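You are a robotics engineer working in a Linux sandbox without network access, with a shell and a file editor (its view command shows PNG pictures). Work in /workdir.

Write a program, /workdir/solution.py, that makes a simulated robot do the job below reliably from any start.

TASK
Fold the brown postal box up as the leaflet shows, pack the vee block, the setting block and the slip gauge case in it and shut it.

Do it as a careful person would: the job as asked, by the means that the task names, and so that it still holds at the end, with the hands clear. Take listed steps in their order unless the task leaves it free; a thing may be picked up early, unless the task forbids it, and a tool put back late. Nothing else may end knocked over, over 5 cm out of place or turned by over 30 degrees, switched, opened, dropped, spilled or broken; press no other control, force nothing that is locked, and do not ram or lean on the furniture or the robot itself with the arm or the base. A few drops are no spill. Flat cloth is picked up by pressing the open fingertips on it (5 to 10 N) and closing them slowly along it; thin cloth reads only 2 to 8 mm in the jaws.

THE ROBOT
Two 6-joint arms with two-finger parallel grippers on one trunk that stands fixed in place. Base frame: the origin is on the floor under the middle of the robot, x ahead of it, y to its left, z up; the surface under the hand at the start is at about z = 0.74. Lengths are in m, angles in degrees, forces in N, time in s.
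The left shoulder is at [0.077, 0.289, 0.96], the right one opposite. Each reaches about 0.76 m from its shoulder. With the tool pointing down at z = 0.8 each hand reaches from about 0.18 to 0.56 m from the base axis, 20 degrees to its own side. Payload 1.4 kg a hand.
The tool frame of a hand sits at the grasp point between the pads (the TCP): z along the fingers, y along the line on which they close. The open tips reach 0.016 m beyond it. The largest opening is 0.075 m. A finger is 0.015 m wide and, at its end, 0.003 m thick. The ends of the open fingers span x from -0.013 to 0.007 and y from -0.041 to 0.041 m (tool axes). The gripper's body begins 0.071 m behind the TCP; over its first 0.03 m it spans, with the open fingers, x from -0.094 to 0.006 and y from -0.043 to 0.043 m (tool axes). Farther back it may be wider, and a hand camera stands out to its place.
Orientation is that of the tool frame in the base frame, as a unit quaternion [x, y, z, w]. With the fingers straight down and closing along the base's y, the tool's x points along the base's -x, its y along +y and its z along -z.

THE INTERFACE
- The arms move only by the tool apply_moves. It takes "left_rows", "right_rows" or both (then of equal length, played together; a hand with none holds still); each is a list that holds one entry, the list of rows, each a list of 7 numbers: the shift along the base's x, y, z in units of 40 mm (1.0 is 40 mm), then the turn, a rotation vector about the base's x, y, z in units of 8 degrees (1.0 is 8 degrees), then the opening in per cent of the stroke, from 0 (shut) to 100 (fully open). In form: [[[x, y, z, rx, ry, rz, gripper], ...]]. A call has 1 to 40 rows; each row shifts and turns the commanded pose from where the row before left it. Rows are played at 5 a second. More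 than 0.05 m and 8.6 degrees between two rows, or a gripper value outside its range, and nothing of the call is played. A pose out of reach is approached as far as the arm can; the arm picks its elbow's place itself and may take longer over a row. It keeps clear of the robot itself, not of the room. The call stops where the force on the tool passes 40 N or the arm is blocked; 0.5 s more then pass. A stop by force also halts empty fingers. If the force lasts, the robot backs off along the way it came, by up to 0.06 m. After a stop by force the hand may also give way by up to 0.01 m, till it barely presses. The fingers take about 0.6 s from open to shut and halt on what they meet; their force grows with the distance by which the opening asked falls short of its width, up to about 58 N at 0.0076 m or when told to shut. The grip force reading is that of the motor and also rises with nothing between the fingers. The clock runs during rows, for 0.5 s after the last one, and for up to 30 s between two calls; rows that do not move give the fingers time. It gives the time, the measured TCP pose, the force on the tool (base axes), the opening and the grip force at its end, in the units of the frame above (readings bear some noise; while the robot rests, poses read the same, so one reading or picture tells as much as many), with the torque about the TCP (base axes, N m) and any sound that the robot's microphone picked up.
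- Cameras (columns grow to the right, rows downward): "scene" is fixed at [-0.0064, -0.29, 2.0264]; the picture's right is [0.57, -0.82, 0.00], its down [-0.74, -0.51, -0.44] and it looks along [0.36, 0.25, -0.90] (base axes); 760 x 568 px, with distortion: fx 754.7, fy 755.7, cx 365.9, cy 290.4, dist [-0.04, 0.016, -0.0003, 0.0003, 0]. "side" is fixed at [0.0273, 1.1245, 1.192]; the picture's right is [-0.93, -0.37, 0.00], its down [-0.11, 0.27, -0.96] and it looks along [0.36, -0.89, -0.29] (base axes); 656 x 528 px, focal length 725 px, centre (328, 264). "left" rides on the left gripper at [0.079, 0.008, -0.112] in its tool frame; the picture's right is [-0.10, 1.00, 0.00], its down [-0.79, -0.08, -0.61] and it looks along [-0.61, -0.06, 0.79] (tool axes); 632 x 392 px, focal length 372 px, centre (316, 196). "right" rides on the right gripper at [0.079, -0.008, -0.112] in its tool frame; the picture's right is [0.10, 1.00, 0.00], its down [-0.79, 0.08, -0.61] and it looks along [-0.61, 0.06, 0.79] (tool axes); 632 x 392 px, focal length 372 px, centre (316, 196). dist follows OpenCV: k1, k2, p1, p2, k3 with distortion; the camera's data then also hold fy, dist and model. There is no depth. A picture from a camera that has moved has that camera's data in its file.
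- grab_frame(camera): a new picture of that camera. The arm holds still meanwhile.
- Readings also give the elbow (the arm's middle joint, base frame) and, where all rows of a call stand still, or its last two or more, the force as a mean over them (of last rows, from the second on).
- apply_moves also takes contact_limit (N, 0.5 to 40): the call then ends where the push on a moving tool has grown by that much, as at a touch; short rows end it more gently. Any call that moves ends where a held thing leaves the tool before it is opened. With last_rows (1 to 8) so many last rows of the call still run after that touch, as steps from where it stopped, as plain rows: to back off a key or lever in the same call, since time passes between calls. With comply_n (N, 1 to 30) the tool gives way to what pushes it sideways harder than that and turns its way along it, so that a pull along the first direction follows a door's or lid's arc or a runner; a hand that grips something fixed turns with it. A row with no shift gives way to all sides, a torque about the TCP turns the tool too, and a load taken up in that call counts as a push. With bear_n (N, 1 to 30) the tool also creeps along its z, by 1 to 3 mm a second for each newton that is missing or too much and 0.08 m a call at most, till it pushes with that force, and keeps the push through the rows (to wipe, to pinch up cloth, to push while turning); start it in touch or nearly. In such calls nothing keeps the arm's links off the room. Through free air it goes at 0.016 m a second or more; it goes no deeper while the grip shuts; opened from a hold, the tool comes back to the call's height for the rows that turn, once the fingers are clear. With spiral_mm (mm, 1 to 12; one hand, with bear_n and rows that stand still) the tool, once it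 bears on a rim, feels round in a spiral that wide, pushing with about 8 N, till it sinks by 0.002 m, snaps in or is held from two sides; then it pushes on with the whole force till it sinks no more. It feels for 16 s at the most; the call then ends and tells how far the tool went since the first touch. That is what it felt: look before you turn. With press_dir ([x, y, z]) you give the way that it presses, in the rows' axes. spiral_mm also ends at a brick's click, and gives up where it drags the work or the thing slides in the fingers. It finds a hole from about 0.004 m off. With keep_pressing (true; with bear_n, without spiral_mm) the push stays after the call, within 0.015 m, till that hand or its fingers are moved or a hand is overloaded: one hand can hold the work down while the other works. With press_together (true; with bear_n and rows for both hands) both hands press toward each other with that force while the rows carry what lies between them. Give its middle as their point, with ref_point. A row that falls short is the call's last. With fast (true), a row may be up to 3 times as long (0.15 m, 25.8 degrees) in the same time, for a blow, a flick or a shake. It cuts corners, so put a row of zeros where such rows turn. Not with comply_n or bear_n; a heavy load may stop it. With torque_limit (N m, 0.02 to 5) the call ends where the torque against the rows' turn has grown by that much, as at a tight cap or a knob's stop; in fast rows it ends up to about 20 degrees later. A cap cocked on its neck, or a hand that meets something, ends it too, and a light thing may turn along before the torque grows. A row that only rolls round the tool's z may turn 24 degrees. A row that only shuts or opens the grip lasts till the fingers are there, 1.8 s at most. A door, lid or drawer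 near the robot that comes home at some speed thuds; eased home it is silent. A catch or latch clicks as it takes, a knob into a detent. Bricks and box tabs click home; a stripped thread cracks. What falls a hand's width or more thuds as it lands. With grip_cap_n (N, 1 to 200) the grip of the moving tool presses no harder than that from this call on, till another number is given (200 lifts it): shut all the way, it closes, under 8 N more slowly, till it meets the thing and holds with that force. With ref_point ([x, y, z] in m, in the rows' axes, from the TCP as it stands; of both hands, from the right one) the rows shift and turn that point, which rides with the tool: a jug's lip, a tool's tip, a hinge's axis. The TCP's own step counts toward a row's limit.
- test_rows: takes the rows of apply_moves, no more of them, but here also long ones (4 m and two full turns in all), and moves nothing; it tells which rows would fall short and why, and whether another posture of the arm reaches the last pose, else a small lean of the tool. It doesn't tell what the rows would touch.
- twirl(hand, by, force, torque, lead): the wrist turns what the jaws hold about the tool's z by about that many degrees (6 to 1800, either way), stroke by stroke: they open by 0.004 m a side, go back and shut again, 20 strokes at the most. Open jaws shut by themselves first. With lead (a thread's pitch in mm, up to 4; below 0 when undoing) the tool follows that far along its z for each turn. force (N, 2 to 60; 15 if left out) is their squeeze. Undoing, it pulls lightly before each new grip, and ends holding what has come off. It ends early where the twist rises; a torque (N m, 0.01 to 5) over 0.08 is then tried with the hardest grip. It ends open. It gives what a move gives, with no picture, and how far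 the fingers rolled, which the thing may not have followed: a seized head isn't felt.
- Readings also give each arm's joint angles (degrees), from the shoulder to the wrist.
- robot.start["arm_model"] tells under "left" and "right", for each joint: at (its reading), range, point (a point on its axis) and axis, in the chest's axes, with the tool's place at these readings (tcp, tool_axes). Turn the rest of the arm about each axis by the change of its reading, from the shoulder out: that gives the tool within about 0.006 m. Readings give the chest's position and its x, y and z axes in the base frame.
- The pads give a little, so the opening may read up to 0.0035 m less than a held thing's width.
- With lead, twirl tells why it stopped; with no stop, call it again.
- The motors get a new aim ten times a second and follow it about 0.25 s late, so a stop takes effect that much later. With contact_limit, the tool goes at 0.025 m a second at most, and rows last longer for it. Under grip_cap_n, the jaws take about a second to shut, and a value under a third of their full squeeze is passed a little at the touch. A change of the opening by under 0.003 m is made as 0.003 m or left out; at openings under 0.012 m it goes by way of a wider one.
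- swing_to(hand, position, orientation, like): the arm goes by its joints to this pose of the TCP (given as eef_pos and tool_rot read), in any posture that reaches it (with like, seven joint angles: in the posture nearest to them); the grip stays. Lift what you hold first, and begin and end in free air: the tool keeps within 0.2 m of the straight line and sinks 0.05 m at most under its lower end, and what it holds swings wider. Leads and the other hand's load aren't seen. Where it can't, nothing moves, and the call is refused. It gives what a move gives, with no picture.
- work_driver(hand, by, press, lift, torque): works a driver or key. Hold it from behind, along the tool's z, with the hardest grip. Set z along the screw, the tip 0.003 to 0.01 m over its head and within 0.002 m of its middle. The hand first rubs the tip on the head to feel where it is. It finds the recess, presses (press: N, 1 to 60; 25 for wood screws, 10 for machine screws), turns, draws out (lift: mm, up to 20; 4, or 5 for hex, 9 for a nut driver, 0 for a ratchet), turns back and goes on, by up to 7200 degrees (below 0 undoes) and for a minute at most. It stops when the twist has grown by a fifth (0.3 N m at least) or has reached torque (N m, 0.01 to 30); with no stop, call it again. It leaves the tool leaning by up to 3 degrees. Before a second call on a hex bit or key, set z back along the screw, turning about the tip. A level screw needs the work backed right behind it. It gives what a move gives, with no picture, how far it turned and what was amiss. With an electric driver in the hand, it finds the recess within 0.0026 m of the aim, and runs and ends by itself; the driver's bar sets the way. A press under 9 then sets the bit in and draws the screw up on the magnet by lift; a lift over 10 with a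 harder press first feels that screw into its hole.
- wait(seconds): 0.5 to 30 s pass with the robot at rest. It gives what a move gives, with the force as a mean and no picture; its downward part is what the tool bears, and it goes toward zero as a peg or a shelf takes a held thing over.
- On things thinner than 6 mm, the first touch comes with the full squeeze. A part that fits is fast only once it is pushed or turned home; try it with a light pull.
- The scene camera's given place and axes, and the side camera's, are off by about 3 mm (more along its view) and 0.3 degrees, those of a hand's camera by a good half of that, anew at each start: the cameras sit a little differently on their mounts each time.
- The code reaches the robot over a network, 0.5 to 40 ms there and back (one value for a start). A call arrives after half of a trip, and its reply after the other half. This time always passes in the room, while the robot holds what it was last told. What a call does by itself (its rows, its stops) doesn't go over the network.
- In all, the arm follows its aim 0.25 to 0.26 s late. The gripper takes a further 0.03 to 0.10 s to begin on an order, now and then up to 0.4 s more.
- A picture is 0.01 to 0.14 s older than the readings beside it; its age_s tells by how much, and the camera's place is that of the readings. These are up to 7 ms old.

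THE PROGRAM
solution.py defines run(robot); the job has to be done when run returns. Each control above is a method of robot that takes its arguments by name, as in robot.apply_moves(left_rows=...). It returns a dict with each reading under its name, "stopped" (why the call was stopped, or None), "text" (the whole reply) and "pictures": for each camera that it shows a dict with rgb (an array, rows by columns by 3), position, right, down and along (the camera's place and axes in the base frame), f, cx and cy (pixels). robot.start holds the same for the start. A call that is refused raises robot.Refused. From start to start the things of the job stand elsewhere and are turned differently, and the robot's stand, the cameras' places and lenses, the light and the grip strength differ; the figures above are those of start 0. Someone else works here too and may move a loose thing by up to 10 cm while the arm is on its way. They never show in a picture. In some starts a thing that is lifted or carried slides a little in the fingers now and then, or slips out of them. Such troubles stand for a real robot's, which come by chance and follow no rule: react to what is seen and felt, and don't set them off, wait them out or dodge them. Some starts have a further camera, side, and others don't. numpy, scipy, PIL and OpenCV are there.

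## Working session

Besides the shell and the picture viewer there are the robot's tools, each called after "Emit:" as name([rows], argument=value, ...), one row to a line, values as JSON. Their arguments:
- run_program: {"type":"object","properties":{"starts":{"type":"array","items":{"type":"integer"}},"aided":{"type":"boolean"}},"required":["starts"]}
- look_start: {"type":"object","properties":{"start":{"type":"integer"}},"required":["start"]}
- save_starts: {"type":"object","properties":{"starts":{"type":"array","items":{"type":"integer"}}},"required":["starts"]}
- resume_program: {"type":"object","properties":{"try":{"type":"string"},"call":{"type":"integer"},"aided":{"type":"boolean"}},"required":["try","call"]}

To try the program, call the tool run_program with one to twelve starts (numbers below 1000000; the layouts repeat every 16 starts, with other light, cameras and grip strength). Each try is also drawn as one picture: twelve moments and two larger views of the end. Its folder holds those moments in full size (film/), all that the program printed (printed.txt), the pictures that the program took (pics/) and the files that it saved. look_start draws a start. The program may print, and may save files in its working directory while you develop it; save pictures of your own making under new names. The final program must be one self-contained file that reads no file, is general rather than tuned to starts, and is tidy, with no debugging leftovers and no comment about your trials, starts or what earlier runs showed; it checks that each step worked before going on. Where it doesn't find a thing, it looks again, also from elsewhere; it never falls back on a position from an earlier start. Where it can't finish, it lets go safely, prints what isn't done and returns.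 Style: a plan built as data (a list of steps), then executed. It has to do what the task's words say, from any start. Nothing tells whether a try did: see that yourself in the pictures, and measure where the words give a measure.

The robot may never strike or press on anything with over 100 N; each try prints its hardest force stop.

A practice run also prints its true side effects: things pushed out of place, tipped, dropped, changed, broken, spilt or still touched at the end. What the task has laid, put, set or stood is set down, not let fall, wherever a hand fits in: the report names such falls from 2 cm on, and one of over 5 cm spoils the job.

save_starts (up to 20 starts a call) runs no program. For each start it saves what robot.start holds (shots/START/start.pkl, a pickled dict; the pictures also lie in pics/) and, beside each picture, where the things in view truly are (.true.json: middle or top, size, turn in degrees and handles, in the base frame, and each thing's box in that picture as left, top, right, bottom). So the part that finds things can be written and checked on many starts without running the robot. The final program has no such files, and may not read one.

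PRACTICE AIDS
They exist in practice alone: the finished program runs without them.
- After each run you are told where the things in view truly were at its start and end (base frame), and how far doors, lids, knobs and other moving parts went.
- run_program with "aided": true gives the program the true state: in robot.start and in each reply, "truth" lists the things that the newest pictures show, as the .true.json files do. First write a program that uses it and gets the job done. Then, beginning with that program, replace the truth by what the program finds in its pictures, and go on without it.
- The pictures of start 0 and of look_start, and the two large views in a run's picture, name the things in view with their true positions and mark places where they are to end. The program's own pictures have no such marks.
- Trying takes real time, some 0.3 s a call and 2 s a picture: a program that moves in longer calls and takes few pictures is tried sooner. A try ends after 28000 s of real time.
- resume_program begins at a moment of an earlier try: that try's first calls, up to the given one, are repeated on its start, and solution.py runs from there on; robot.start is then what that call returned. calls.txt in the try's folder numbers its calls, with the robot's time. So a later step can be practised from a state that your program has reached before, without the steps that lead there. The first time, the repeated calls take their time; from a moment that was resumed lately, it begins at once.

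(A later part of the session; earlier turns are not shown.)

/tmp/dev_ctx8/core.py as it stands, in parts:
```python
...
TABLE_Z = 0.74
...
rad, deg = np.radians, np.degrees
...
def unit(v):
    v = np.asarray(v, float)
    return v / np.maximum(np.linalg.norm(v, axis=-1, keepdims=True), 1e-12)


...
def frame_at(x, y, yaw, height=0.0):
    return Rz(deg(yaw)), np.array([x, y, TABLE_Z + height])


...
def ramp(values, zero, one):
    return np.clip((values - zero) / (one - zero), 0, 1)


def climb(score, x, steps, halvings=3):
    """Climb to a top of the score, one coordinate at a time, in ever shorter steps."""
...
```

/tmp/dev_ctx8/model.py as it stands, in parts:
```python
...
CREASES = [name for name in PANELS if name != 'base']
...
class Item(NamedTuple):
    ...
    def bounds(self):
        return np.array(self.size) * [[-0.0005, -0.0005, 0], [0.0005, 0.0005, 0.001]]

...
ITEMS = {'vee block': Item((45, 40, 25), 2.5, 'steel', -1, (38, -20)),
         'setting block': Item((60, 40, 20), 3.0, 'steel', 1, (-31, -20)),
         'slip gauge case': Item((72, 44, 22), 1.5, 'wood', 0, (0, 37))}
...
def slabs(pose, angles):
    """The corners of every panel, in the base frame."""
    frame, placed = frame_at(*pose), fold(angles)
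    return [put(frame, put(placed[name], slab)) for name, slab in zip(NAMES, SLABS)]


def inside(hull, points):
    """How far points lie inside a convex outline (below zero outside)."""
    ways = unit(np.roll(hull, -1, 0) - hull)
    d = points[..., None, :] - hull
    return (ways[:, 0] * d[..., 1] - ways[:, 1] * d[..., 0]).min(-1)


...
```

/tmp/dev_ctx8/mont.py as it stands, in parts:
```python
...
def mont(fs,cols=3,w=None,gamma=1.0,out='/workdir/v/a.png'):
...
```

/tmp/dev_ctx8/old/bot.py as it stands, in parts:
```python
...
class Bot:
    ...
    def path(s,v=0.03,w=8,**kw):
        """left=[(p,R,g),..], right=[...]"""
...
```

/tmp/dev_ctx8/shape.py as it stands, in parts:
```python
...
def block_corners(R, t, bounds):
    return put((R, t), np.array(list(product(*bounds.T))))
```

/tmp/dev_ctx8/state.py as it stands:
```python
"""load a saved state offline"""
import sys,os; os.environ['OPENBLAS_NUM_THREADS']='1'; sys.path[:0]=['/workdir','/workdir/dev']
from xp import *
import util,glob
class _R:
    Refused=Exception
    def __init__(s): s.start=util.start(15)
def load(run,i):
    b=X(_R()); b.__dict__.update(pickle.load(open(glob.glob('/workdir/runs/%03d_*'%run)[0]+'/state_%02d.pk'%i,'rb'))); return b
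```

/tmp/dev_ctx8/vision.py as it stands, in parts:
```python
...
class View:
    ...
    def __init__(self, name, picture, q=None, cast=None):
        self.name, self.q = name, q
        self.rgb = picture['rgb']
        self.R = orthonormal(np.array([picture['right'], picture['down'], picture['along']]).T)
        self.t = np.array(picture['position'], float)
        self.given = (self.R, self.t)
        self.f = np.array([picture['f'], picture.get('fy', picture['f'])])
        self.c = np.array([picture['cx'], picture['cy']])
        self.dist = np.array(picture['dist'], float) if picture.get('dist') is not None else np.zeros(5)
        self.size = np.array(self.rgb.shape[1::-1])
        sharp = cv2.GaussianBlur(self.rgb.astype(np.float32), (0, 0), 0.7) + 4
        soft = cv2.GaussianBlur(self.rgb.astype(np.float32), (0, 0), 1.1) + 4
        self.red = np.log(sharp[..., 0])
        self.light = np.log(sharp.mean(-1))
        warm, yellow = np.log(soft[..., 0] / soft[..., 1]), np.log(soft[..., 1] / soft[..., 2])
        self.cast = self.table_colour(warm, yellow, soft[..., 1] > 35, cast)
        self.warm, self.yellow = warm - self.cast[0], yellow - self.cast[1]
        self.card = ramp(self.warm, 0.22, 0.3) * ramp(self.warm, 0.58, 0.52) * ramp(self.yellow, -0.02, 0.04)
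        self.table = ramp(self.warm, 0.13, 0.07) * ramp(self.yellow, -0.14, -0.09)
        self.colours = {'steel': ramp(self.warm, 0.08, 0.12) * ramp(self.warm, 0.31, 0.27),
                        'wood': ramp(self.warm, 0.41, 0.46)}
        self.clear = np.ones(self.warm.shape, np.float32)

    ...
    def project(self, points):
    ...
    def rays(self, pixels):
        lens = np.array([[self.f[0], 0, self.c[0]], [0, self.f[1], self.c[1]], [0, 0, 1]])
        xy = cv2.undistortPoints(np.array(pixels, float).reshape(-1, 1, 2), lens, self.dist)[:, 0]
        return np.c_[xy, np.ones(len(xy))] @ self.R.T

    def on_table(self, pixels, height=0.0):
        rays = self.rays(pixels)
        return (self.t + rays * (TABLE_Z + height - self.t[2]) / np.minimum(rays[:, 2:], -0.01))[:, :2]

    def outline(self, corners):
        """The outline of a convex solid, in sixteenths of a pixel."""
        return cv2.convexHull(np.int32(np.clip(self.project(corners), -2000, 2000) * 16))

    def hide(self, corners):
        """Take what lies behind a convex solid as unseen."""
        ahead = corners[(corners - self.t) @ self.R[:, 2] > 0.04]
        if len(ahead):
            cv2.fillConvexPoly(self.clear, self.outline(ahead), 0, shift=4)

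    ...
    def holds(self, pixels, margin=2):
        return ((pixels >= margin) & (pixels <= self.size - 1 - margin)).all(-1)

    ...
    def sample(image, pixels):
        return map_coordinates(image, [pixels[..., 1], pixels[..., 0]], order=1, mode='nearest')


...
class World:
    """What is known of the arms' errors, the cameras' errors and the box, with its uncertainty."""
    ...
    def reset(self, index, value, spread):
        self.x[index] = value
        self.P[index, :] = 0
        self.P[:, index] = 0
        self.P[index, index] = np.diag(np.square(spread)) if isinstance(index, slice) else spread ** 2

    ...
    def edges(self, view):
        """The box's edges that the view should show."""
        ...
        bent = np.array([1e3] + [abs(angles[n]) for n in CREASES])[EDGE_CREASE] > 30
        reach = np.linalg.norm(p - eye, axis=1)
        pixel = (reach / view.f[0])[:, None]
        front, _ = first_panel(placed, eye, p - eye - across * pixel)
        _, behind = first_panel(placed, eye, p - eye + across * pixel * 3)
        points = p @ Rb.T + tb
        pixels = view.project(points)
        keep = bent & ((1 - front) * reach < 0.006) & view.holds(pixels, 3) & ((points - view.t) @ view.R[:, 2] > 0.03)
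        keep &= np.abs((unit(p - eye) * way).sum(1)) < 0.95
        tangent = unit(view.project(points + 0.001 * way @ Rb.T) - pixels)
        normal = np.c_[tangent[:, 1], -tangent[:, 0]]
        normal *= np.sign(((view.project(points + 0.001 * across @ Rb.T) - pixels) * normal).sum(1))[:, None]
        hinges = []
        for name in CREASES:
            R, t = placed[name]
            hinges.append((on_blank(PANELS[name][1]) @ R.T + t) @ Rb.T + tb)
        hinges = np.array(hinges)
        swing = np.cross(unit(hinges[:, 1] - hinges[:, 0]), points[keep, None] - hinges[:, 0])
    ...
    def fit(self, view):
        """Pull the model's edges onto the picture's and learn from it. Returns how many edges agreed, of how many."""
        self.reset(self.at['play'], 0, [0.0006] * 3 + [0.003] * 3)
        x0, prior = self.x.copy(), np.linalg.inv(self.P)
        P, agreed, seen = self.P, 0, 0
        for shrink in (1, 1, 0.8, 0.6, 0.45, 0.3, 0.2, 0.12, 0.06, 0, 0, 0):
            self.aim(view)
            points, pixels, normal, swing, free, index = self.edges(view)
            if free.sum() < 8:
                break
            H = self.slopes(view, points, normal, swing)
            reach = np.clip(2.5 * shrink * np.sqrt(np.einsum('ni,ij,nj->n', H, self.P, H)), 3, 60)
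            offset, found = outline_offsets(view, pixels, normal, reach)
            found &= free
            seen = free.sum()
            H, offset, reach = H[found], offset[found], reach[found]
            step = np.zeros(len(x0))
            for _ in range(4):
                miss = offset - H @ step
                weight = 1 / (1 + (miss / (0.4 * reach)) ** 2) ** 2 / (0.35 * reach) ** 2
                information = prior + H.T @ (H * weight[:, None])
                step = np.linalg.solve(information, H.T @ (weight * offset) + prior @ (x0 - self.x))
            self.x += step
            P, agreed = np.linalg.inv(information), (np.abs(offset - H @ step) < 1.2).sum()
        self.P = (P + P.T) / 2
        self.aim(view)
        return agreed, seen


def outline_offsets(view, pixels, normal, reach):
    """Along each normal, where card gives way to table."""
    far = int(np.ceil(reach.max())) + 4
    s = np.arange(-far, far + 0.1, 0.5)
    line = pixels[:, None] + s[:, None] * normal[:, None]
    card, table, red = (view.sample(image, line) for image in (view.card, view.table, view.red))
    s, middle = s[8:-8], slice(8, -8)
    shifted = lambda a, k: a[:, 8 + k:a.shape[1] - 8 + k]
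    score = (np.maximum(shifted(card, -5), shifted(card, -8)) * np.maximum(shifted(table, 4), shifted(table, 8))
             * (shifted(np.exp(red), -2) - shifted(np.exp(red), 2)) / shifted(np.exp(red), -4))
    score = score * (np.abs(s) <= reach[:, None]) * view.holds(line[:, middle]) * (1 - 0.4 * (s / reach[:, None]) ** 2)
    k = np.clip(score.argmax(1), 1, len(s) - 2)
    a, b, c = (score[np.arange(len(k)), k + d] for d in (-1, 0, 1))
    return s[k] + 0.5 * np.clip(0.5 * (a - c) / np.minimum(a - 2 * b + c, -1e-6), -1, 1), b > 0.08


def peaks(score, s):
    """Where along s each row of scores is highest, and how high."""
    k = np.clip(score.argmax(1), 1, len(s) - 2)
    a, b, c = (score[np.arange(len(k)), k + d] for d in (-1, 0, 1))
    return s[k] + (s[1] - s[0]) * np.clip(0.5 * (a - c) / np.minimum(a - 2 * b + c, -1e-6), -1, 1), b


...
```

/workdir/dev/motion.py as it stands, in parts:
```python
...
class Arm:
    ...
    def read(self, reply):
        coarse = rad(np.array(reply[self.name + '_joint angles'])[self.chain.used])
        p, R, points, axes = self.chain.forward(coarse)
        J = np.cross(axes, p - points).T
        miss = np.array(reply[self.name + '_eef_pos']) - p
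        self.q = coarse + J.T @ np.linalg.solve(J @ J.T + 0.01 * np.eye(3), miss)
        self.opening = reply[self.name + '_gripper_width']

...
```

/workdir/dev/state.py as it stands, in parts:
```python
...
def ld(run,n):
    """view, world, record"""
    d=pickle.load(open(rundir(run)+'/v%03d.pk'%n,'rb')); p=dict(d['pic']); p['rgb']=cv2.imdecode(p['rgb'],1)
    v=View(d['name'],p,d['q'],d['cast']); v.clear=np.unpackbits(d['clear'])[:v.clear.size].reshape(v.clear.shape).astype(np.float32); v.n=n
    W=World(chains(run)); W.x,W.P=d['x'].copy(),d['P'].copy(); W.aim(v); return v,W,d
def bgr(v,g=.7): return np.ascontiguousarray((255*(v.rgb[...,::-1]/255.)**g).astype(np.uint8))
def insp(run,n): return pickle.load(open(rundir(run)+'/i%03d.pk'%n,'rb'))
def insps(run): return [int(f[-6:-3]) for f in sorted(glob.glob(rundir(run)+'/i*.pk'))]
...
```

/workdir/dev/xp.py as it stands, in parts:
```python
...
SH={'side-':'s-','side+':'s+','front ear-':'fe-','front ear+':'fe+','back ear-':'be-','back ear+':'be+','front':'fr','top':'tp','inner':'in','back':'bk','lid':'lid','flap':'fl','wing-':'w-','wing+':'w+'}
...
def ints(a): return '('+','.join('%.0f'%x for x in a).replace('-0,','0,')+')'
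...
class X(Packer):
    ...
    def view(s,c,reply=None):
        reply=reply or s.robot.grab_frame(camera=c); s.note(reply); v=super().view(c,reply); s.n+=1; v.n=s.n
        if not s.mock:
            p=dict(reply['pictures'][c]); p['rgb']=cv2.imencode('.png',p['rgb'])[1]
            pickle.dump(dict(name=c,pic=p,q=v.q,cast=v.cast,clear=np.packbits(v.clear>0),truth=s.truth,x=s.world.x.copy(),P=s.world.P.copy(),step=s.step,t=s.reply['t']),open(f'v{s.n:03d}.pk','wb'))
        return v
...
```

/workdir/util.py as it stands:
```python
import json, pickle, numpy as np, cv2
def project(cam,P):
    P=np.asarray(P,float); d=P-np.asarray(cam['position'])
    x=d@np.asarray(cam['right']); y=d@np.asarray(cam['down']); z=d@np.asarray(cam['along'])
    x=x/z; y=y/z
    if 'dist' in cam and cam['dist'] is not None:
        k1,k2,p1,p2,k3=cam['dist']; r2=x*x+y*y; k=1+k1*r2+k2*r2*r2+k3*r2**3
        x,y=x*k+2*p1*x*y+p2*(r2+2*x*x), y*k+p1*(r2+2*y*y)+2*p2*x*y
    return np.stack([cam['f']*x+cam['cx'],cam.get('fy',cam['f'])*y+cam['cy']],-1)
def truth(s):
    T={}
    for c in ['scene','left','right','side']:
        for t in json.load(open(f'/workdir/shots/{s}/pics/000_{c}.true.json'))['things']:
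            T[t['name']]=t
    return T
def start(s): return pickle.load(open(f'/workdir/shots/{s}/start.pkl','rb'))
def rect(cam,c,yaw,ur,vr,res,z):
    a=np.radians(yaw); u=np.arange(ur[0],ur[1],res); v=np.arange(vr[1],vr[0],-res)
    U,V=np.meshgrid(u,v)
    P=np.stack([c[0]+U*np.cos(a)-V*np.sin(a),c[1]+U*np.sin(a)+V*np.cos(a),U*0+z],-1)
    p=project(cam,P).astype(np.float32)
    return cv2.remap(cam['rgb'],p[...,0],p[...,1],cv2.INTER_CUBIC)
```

View /workdir/v/a.png

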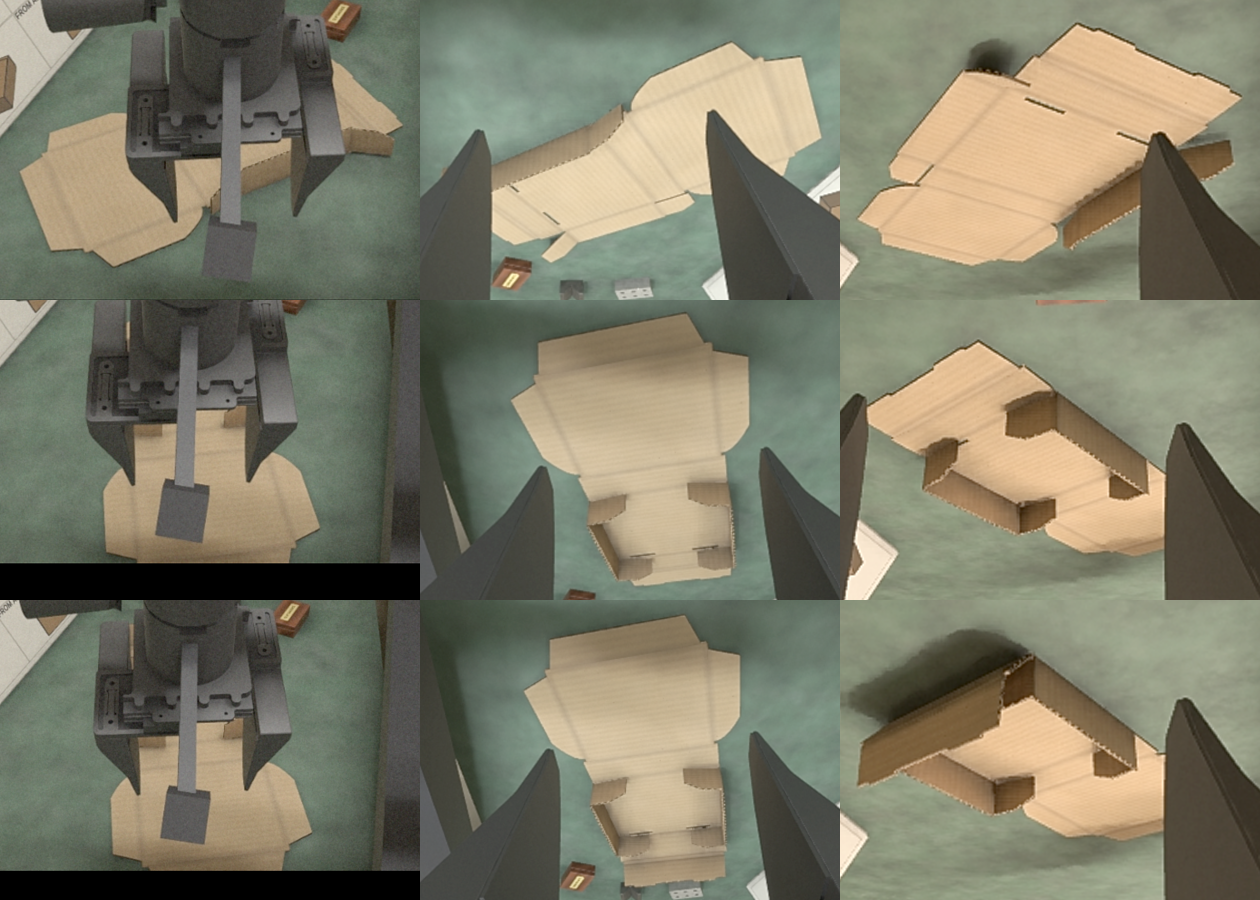

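```bash
cd /workdir; cat >> dev/finding.py <<'E'


class Likeness:
    """How well a state of the box explains a view: card within its outline, and each panel evenly lit."""

    def __init__(self, view, table):
        step = max(2, round(view.f[0] / (view.t[2] - TABLE_Z) / 600))
        near = cv2.dilate(np.uint8(view.card * view.clear > 0.5), np.ones((16 * step,) * 2)) * view.clear
        pixels = np.argwhere(near[::step, ::step])[:, ::-1] * step
        pixels = np.minimum(pixels + np.random.default_rng(0).integers(step, size=pixels.shape), view.size - 1)
        pixels = np.vstack([view.size // 2, pixels])
        self.view, at = view, tuple(pixels.T[::-1])
        self.card, self.light = view.card[at], view.light[at]
        self.evidence = (self.card - view.table[at]) * (inside(table, view.on_table(pixels)) > 0.005)
        keep = (np.abs(self.evidence) > 0.2) | (np.arange(len(pixels)) == 0)
        self.card, self.light, self.evidence = self.card[keep], self.light[keep], self.evidence[keep]
        self.pixels, self.rays = np.float32(np.c_[pixels, np.ones(len(pixels))][keep].T), np.float32(view.rays(pixels[keep]).T)
        self.nearness = lru_cache(200)(self.nearness)

    def nearness(self, slab):
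        """Which pixels a panel covers, and one over its distance there."""
        corners = np.frombuffer(slab).reshape(-1, 3)
        hull = np.insert(self.view.outline(corners)[:, 0] / 16, 2, 1, 1)
        covered = np.flatnonzero((np.float32(np.cross(hull, np.roll(hull, -1, 0))) @ self.pixels).min(0) > 0)
        normal, depths = corners[1] - corners[0], (corners - self.view.t) @ self.view.R[:, 2]
        slant = normal / (normal @ (corners.mean(0) - self.view.t) + 1e-15)
        return covered, np.clip(slant @ self.rays[:, covered], 1 / depths.max(), 1 / depths.min())

    def __call__(self, panels):
        nearest, which = np.zeros(len(self.card)), np.zeros(len(self.card), int)
        for i, corners in enumerate(panels, 1):
            covered, near = self.nearness(corners.tobytes())
            ahead = near > nearest[covered]
            nearest[covered[ahead]], which[covered[ahead]] = near[ahead], i
        level = np.bincount(which, self.card * self.light) / (np.bincount(which, self.card) + 1e-9)
        uneven = np.minimum(np.abs(self.light - level[which]) * UNEVEN, 1.2)
        return (self.evidence - self.card * uneven) @ (which > 0)


UNEVEN, DOUBT = 2.5, 5


def measure_box(views, table, before, after):
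    """The box's (x, y, yaw, creases) that best explain the views, after work that was to take it from one state to another."""
    likenesses, changed = [Likeness(view, table) for view in views], np.abs(after - before) > 0.05
    changed[:3] = False

    def score(state):
        panels = slabs(state[:3], dict(zip(CREASES, deg(state[3:]))))
        surprise = np.sqrt(np.abs(deg(state - after))[3:] / 5 + 0.2) @ np.where(changed, 0.5, 1.5)[3:]
        return sum(likeness(panels) for likeness in likenesses) - DOUBT * surprise

    def polish(state, free, halvings):
        free = np.flatnonzero(free)
        state = state.copy()

        def part(values):
            state[free] = values
            return score(state)
        best, state[free] = climb(part, state[free], np.r_[0.008, 0.008, 0.06, [0.2] * len(CREASES)][free], halvings)
        return best, state

    place = np.arange(len(after)) < 3
    _, state = max((polish(state, place, 2) for state in np.unique(np.linspace(before, after, 3), axis=0)), key=lambda top: top[0])
    _, state = max((polish(np.where(place, state, guess), changed, 1) for guess in np.linspace(after, before, 5)), key=lambda top: top[0])
    _, state = polish(state, place | changed, 3)
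    for i in np.flatnonzero(~place):
        state = max([state] + [np.where(np.arange(len(state)) == i, angle, state) for angle in rad(np.arange(-45, 121, 15))], key=score)
    return polish(state, place | ~place, 3)[1]
E
cat > /tmp/ev.py <<'E'
import sys; sys.path.insert(0,'/workdir/dev')
from state import *
import finding
cv2.setNumThreads(1)
def one(a):
    run,n=a; I=insp(run,n); t0=time.time()
    W=World(I['chains']); W.x,W.P=I['x'].copy(),I['P'].copy()
    views=[ld(run,k)[0] for k in I['views']]
    for v in views:
        W.aim(v)
        for nm,p in I['places'].items(): v.hide(block_corners(*frame_at(*p),ITEMS[nm].bounds()*1.15))
        if I['leaflet']: v.hide(block_corners(*I['leaflet']))
    s=measure_box(views,I['table'],I['before'],I['after'])
    W.reset(slice(0,17),s,[.002,.002,.015]+[rad(3)]*14)
    ag=[W.fit(v) for v in views]
    return run,n,I['step'],I['true'],s,W.x[:17].copy(),ag,time.time()-t0
def show(R,lim=5):
    for run,n,step,t,s,e,ag,dt in R:
        f=lambda x:ints([*(x-t)[:2]*1000,deg(x[2]-t[2])])+' '.join(f'{SH[k]}{deg(t[3+i]):.0f}{deg(x[3+i]-t[3+i]):+.0f}' for i,k in enumerate(CREASES) if abs(deg(x[3+i]-t[3+i]))>lim)
        if max(abs(deg(s-t)[3:]).max(),abs(deg(e-t)[3:]).max())>lim: print(run,n,step[:16],'|',f(s),'|',f(e),'|',*['%d/%d'%a for a in ag])
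    print('rms',np.sqrt(np.mean([deg(r[4]-r[3])[3:]**2 for r in R],0)),'\n   ',np.sqrt(np.mean([deg(r[5]-r[3])[3:]**2 for r in R],0)),'time',np.mean([r[-1] for r in R]))
if __name__=='__main__':
    from multiprocessing import get_context
    runs=eval(sys.argv[1])
    for a in sys.argv[2:]: exec(a,finding.__dict__)
    with get_context('fork').Pool(2) as p: R=p.map(one,[(r,n) for r in runs for n in insps(r)],1)
    pickle.dump(R,open('/tmp/ev.pk','wb')); show(R)
E
time python3 /tmp/ev.py '[(87,13)]'; python3 -c "
import sys; sys.path.insert(0,'dev')
from model import *; print(CREASES)"
```

```text
(87, 13) 18 find the blank a | (-3,1,-1)fl0-16 s+0-18 s-0-17 fe-0+11 w+0-7 w-0-16 | (-2,1,-1)fl0-10 s+0-9 s-0-9 w+0-9 w-0-9 | 153/322 126/252 172/247
(87, 13) 73 lift the back ea | (-3,1,-1)fl0-16 s+0-15 s-0-13 w+0-6 w-0-14 | (-3,2,-1)fl0-8 s+0-7 w+0-7 w-0-6 | 186/320 207/318 204/267
(87, 13) 86 lift the back ea | (-3,4,-1)fl0-11 s+0-12 | (-3,3,-1) | 220/329 265/323 276/310
(87, 13) 90 lift the back ea | (-1,1,-0)w+0-9 | (-1,2,-0) | 220/330 268/327 289/335
(87, 13) 98 haul the side- u | (-1,1,-0)fl0-9 w+0-9 | (-1,1,-0) | 218/333 250/330 277/318
(87, 13) 102 haul the side- u | (1,0,0)s-52-6 w+0-7 w-0-6 | (0,2,0) | 196/334 233/345 280/316
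(87, 13) 106 fold the side- o | (1,0,0)fl0-11 s-70-6 fe--0-8 w+0-8 w-0-9 | (1,1,0) | 174/322 198/314 231/273
(87, 13) 110 crease the side- | (1,1,0)fl0-12 fe--36-8 w+0-9 | (1,2,0) | 191/328 222/322 238/299
(87, 13) 114 lift the front e | (1,-1,-1)s-90-6 w+0-6 | (1,1,-1) | 190/350 247/341 273/341
(87, 13) 118 lift the front e | (0,0,-1)fl0-6 fe--36-7 w+0-8 | (0,1,-1) | 193/353 249/345 266/337
(87, 13) 122 haul the side+ u | (0,1,-1)fl0-6 fe--36-9 w+0-7 | (0,1,-1) | 188/334 232/327 231/327
(87, 13) 126 fold the side+ o | (1,1,-1)fl0-6 | (1,0,-1) | 188/335 237/324 221/280
(87, 13) 130 crease the side+ | (-1,1,-0)s+91-6 fe--36-6 | (1,1,-0) | 188/363 261/352 251/329
(87, 13) 134 turn the back ea | (2,0,0)fe--36-9 be+-37-7 w+0-6 | (3,0,-0) | 188/353 255/344 241/316
(87, 13) 146 turn the back ea | (-1,1,-0)fl0-7 be+79+20 be-84-6 | (0,0,0)be+79+20 be-84-6 | 153/333 252/326 164/226
(87, 13) 158 turn the front e | (0,-2,0)fe-82-6 | (2,1,0)fe-82-6 | 79/269 275/304 196/300
(87, 13) 162 turn the front e | (0,-1,0)fl0-9 s+91+5 fe-82-5 | (2,2,0)fl0-6 | 77/232 280/303 167/255
(87, 13) 166 bend the front u | (-1,-2,0)fl0-11 s-89+7 | (1,1,0)fl0-7 | 75/280 290/314 128/257
(87, 13) 170 raise the front | (0,-3,-0)tp1-6 fl0-12 | (2,1,0)tp1-6 fl0-7 | 80/278 271/317 113/304
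(87, 13) 174 bend its top ove | (1,-2,0)tp54+22 in22-15 s+91+8 fe+87+13 fe-86-21 | (2,2,0)tp54+20 in22-16 fe+87+13 fe-86-21 | 76/228 264/310 144/272
(87, 13) 178 roll the inner w | (1,-2,0)fr52-9 tp25+15 fl0-6 fe+87+9 | (3,3,0)tp25+13 fe+87+9 | 78/245 272/316 140/286
(87, 13) 182 roll the inner w | (1,-1,0)tp80+24 in99-9 fe+90+11 | (3,3,0)tp80+22 in99-8 fe+90+12 | 80/250 276/355 138/300
(87, 13) 186 bend the back up | (1,-3,-0)in99-13 fe-90-11 | (3,0,1)tp80-5 in99-11 fe-90-11 | 103/358 299/350 123/276
(87, 13) 190 raise the back a | (1,-6,0)tp80+18 in99-30 fe-90-7 | (4,-2,0)fr89+5 tp80+18 in99-30 fe-90-8 | 26/218 153/257 165/296
(87, 13) 194 turn the wing- i | (0,-2,1)fr89-6 in99-20 s+88+12 fe+90-6 | (2,1,1)fr89-10 in99-20 s+88+8 | 31/251 234/305 192/278
(87, 13) 202 turn the wing+ i | (0,-3,-1)in99-9 | (3,0,0)fr89-7 tp80-7 in99-7 | 22/269 194/279 145/266
(87, 13) 206 turn the wing+ i | (0,-2,-0)tp80+15 in99-26 be+83-11 w+71-5 | (3,2,0)tp80+14 in99-25 be+83-11 | 18/221 163/264 146/266
(87, 13) 210 turn the flap in | (3,-6,-0)in99-9 bk34-9 lid1+10 fl66+15 be+82-5 be-85-5 | (4,-3,0)in99-8 bk34-8 lid1+8 fl66+13 be-85-6 | 41/252 178/278 106/273
(87, 13) 214 crease the wing- | (0,2,-0)fr89-9 tp80+18 fe-90-7 be+82+6 | (1,3,0)fr89-6 tp80+17 fe-90-7 | 32/215 189/289 119/277
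(87, 13) 218 crease the wing+ | (0,0,0)fr89-17 tp80+27 in99-9 fe+90+5 fe-90-21 | (1,3,1)fr89-17 tp80+24 in99-9 fe+90+6 fe-90-21 | 28/231 181/291 101/284
(87, 13) 226 pack the vee blo | (1,0,-0)fr89-17 tp80+27 in99-12 s-90+9 fe+90+10 w+94+13 w-94+13 | (0,-1,-0)fr89-16 tp80+25 in99-12 fe+90+10 w-94+11 | 97/277 190/311 163/287
(87, 13) 232 pack the vee blo | (1,0,0)fr89-6 tp80+27 in99-9 fe-90+11 be-84+6 w+94+13 w-94+17 | (0,0,-0)tp80+27 in99-9 fe-90+11 be-84+6 w-94+15 | 97/267 185/266 158/302
(87, 13) 238 pack the setting | (0,1,-0)fr89-6 tp80+24 in99-9 be-84+6 w+94+13 w-94+16 | (-1,0,-0)fr89-9 tp80+23 in99-8 be-84+6 w-94+14 | 98/269 194/308 164/291
(87, 13) 244 pack the setting | (1,1,0)fr89-6 tp80+24 in99-6 s-90+12 be-84+9 w+94+11 w-94+18 | (0,1,-0)fr89-9 tp80+22 in99-6 s-90+12 be-84+9 w-94+16 | 97/276 197/314 135/259
(87, 13) 250 pack the slip ga | (2,0,0)fr89-6 tp80+24 in99-9 s-90+7 be-84+9 w+94+15 w-94+24 | (0,-1,-0)fr89-8 tp80+23 in99-8 fe+90-6 be-84+9 w-94+22 | 90/273 200/313 177/316
(87, 13) 254 shut the lid | (1,-3,-1)tp80-12 fl86-52 be+89-8 | (1,0,-1)tp80-11 lid94-5 fl86-52 s+89+7 be+89-5 be-89-6 | 30/260 130/157 170/267
rms [ 5.1 12.7  9.   1.6  1.7 11.   5.4  5.2  3.9  7.2  4.4  3.4  6.4  7.7] 
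    [ 5.4 12.2  8.9  2.   2.3  9.4  3.4  3.   4.1  6.2  4.3  3.6  2.8  6.2] time 2.0120091940227307
['front', 'top', 'inner', 'back', 'lid', 'flap', 'side+', 'side-', 'front ear+', 'front ear-', 'back ear+', 'back ear-', 'wing+', 'wing-']
real	0m38.862s
user	1m15.602s
sys	0m0.648s
```

```bash
cd /workdir; cat > /tmp/a.py <<'E'
import sys; sys.path.insert(0,'/workdir/dev')
from state import *
def tray(v,x,im=None,size=(630,400),names=('base','side+','side-','front')):
    S=slabs(x[:3],dict(zip(CREASES,deg(x[3:]))))
    p=v.project(np.vstack([S[NAMES.index(n)] for n in names]))
    c=(p.min(0)+p.max(0))/2; s=max((p.max(0)-p.min(0))/size)*1.25
    M=np.array([[1/s,0,size[0]/2-c[0]/s],[0,1/s,size[1]/2-c[1]/s]])
    return cv2.warpAffine(bgr(v) if im is None else im,M,size,flags=cv2.INTER_CUBIC),M
if __name__=='__main__':
  ims=[]
  run=(87,13)
  for n in (174,218):
    I=insp(run,n)
    for k in I['views'][1:]:
        v,W,d=ld(run,k); W.reset(slice(0,17),I['true'],[.002,.002,.01]+[.002]*14); W.fit(v)
        im,M=tray(v,I['true'])
        pts,px,nn,sw,free,idx=W.edges(v)
        for p in px: cv2.circle(im,tuple(np.int32(M@[*p,1])),1,(255,0,0),-1)
        ims.append(im)
  mont(ims,2)
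E
python3 /tmp/a.py; sed -n '/^def tray/,/return cv2/p' /tmp/a.py >> dev/state.py
```

```text
(no output)
```

View /workdir/v/a.png

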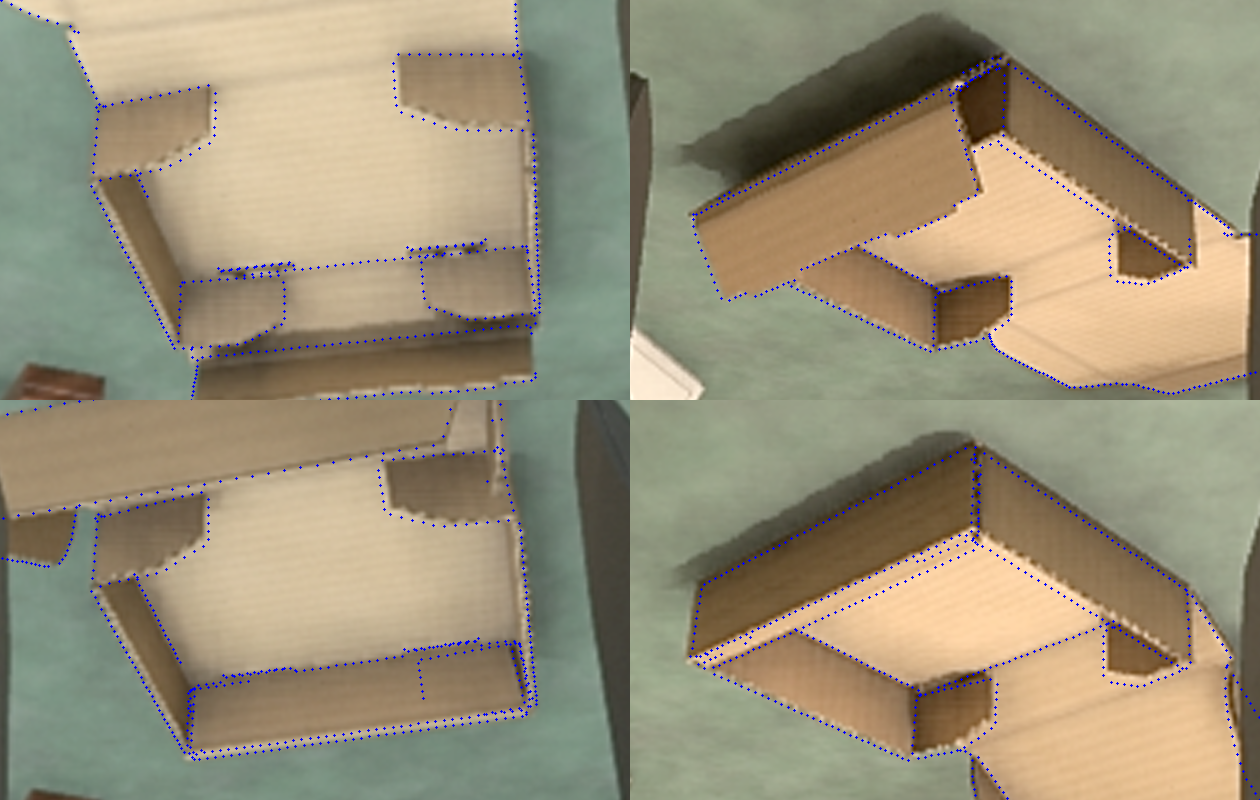

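```bash
cd /workdir; python3 - <<'E'
s=open('dev/vision.py').read()
s=s.replace("""            offset, found = outline_offsets(view, pixels, normal, reach)
            found &= free
            seen = free.sum()
            H, offset, reach = H[found], offset[found], reach[found]
""","""            offset, found = edge_offsets(view, pixels, normal, reach, free)
            found &= free | (reach < 8)
            seen = free.sum()
            H, offset, reach, free = H[found], offset[found], reach[found], free[found]
""")
s=s.replace("(np.abs(offset - H @ step) < 1.2).sum()","(np.abs(offset - H @ step) < 1.5)[free].sum()")
s=s.replace("""        keep &= np.abs((unit(p - eye) * way).sum(1)) < 0.95
""","""        keep &= (np.abs((unit(p - eye) * way).sum(1)) < 0.95) & (view.sample(view.clear, pixels) > 0.5)
""")
a=s.index("def outline_offsets"); b=s.index("def peaks")
s=s[:a]+'''def edge_offsets(view, pixels, normal, reach, free):
    """Along each normal, where card gives way to the table (at free edges) or to card of another shade."""
    far = int(np.ceil(reach.max())) + 4
    s = np.arange(-far, far + 0.1, 0.5)
    line = pixels[:, None] + s[:, None] * normal[:, None]
    card, table, red = (view.sample(image, line) for image in (view.card, view.table, view.red))

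    def at(values, shift):
        return values[:, 8 + shift:len(s) - 8 + shift]
    drop = (at(red, -2) - at(red, 2)) / np.maximum(at(red, -4), at(red, 4))
    score = np.maximum(at(card, -5), at(card, -8)) * np.where(
        free[:, None], np.maximum(at(table, 4), at(table, 8)) * np.maximum(drop, -FLIP * drop), np.abs(drop))
    far_out = s[8:-8] / reach[:, None]
    offset, strength = peaks(score * (np.abs(far_out) <= 1) * view.holds(at(line, 0)) * (1 - 0.4 * far_out ** 2), s[8:-8])
    return offset, strength > 0.08


FLIP = 0.7


'''+s[b:]
s=s.replace("self.red = np.log(sharp[..., 0])","self.red = sharp[..., 0]")
open('dev/vision.py','w').write(s)
s=open('dev/finding.py').read()
s=s.replace("uneven = np.minimum(np.abs(self.light - level[which]) * UNEVEN, 1.2)","uneven = UNEVEN * ramp(np.abs(self.light - level[which]), 0.12, 0.4)")
s=s.replace("UNEVEN, DOUBT = 2.5, 5","UNEVEN, DOUBT = 0.8, 10")
s=s.replace("""        return sum(likeness(panels) for likeness in likenesses) - DOUBT * surprise
""","""        sunk = max(TABLE_Z - 0.002 - min(corners[:, 2].min() for corners in panels), 0)
        return sum(likeness(panels) for likeness in likenesses) - DOUBT * surprise - 30000 * sunk
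""")
s=s.replace("np.where(changed, 0.5, 1.5)","np.where(changed, 1, 4)")
s=s.replace("""    return polish(state, place | ~place, 3)[1]""","""    return polish(state, place | changed | (np.abs(state - after) > 0.1), 2)[1]""")
open('dev/finding.py','w').write(s)
E
grep -n "\.red" dev/*.py | grep -v vision; sed -i 's/for a in sys.argv\[2:\]: exec(a,finding.__dict__)/import vision\n    for a in sys.argv[2:]: exec(a,finding.__dict__); exec(a,vision.__dict__)/' /tmp/ev.py;  time python3 /tmp/ev.py '[(87,13)]'
```

```text
(87, 13) 106 fold the side- o | (2,1,1)s-70-6 | (1,2,0)s-70-7 | 142/146 183/212 267/282
(87, 13) 110 crease the side- | (1,1,0)fe--36-8 | (1,2,0)s-90-5 | 139/147 220/239 286/309
(87, 13) 126 fold the side+ o | (1,1,-0)s+71-8 | (2,0,-1)be+0+7 | 138/145 228/240 240/272
(87, 13) 130 crease the side+ | (-1,2,-1)s+91-9 | (1,0,-0) | 139/146 250/266 261/297
(87, 13) 146 turn the back ea | (-1,1,0)be+79+20 | (1,1,0)be+79+17 | 107/119 249/273 202/224
(87, 13) 158 turn the front e | (0,-2,0)fe-82-6 | (0,-1,0) | 67/71 281/307 187/206
(87, 13) 162 turn the front e | (-1,0,0)fe+85-5 fe-82-10 | (0,0,0) | 67/71 285/305 198/210
(87, 13) 170 raise the front | (0,-2,-0)tp1-6 | (-1,-1,-0) | 68/73 263/288 150/196
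(87, 13) 174 bend its top ove | (1,-2,0)tp54+23 in22-23 | (1,-1,-0)fr48-14 tp54+26 in22-23 | 69/75 288/315 138/215
(87, 13) 178 roll the inner w | (0,-1,-0)fr52-9 tp25+7 in14+5 | (0,0,0) | 70/75 268/292 156/170
(87, 13) 182 roll the inner w | (1,-1,0)in99+15 | (0,0,-0)tp80-9 in99+8 fe-90-6 | 67/72 311/357 152/209
(87, 13) 186 bend the back up | (1,-5,0) | (-1,0,0)tp80-7 | 65/71 291/336 147/212
(87, 13) 190 raise the back a | (2,-5,0) | (0,-2,0)tp80-7 lid2-6 be+83-6 be-85-6 | 0/0 204/254 177/227
(87, 13) 194 turn the wing- i | (0,-2,1) | (-1,1,-0)tp80-7 | 0/0 238/285 194/223
(87, 13) 202 turn the wing+ i | (0,-3,-0) | (-2,0,0)tp80-8 be-85-6 | 0/0 204/265 158/228
(87, 13) 206 turn the wing+ i | (0,-2,-1) | (-1,1,-0)tp80-8 be-85-5 | 0/0 192/252 156/221
(87, 13) 210 turn the flap in | (3,-6,-0)bk34-9 lid1+10 fl66+14 | (0,-1,-0)tp80-7 | 13/17 210/246 162/212
(87, 13) 214 crease the wing- | (-1,1,-1)fr89-9 in99+21 | (-2,2,-1)tp80-12 in99+12 | 6/13 216/267 159/206
(87, 13) 218 crease the wing+ | (0,-2,0) | (-2,1,-0)tp80-7 | 8/15 219/267 161/217
(87, 13) 226 pack the vee blo | (1,0,-0)tp80+17 | (0,3,-0)tp80+8 in99-6 | 50/53 165/242 220/317
(87, 13) 232 pack the vee blo | (1,1,-0) | (-1,2,-0)tp80-9 | 49/53 211/235 211/317
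(87, 13) 238 pack the setting | (1,1,0) | (0,2,-0)tp80-7 | 48/53 207/235 232/303
(87, 13) 244 pack the setting | (1,1,0)tp80+17 | (0,1,-0)fr89-8 tp80+19 fe-90-8 | 47/52 178/246 233/328
(87, 13) 250 pack the slip ga | (1,0,-0) | (0,-2,-0)fr89-7 tp80-5 | 44/49 208/238 202/297
(87, 13) 254 shut the lid | (1,-2,-1)be+89-8 | (-1,-8,-1)be+89-8 be-89-7 | 0/0 209/236 208/276
rms [2.3 5.6 5.7 1.6 1.6 2.3 2.  1.6 1.5 2.5 3.7 1.  0.5 0.2] 
    [3.3 7.1 4.6 1.5 1.5 1.4 2.2 2.3 2.  2.5 3.9 3.5 2.  1.2] time 1.567948065306011
real	0m30.571s
user	0m59.225s
sys	0m0.333s
```

```bash
cd /workdir; cat > /tmp/a.py <<'E'
import sys; sys.path.insert(0,'/workdir/dev')
from state import *
for run in [(87,13),(87,0)]:
  N=insps(run); L=insp(run,N[0]); out={0:[],1:[],2:[]}
  for n in N[::2]:
    I=insp(run,n)
    for j,k in enumerate(I['views']):
        v,W,d=ld(run,k); W.x,W.P=L['x'].copy(),L['P'].copy(); W.reset(slice(0,17),I['true'],[.002,.002,.01]+[.002]*14); W.aim(v)
        c=np.r_[I['true'][:2],TABLE_Z]; a=v.project(c); W.fit(v); b=v.project(np.r_[W.x[:2],TABLE_Z]); out[j].append(b-a)
  for j in out: print(run,j,' '.join(ints(x) for x in out[j]))
E
python3 /tmp/a.py
```

```text
(87, 13) 0 (2,2) (2,3) (3,3) (3,4) (3,4) (3,4) (3,3) (2,3) (3,3) (2,3) (3,3) (2,3) (2,3) (0,0) (0,0) (2,5) (3,5) (3,5) (3,5)
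(87, 13) 1 (-6,-5) (-6,-6) (-6,-7) (-6,-7) (-6,-7) (-6,-6) (-6,-6) (-5,-6) (-6,-6) (-6,-8) (-6,-7) (-6,-7) (-5,-7) (-6,-7) (-6,-8) (-6,-7) (-6,-7) (-5,-7) (-5,-6)
(87, 13) 2 (1,-4) (1,-3) (1,-4) (1,-3) (1,-4) (1,-4) (0,-3) (0,-4) (0,-5) (0,-4) (1,-5) (0,-5) (1,-5) (1,-5) (1,-4) (1,-5) (1,-7) (1,-5) (1,-7)
(87, 0) 0 (3,-2) (3,-2) (2,-2) (2,-2) (2,-2) (2,-2) (2,-2) (2,-2) (2,-1) (2,-2) (3,-2) (2,-2) (2,-2) (3,-2) (3,-1) (3,-2) (3,-1) (3,-2) (2,-1) (2,-1)
(87, 0) 1 (4,-4) (4,-4) (5,-2) (4,-3) (5,-3) (4,-4) (4,-4) (4,-3) (3,-3) (4,-3) (4,-3) (4,-4) (4,-3) (4,-4) (4,-3) (4,-3) (4,-4) (4,-3) (4,-4) (4,-3)
(87, 0) 2 (-1,-2) (-1,-2) (-1,-2) (-2,-4) (-2,-3) (-2,-2) (0,-2) (0,-2) (-2,-2) (-2,-2) (-2,-2) (-2,-3) (-2,-3) (-2,-3) (-2,-4) (-1,-3) (-1,-3) (-2,-3) (-1,-3) (-2,-3)
```

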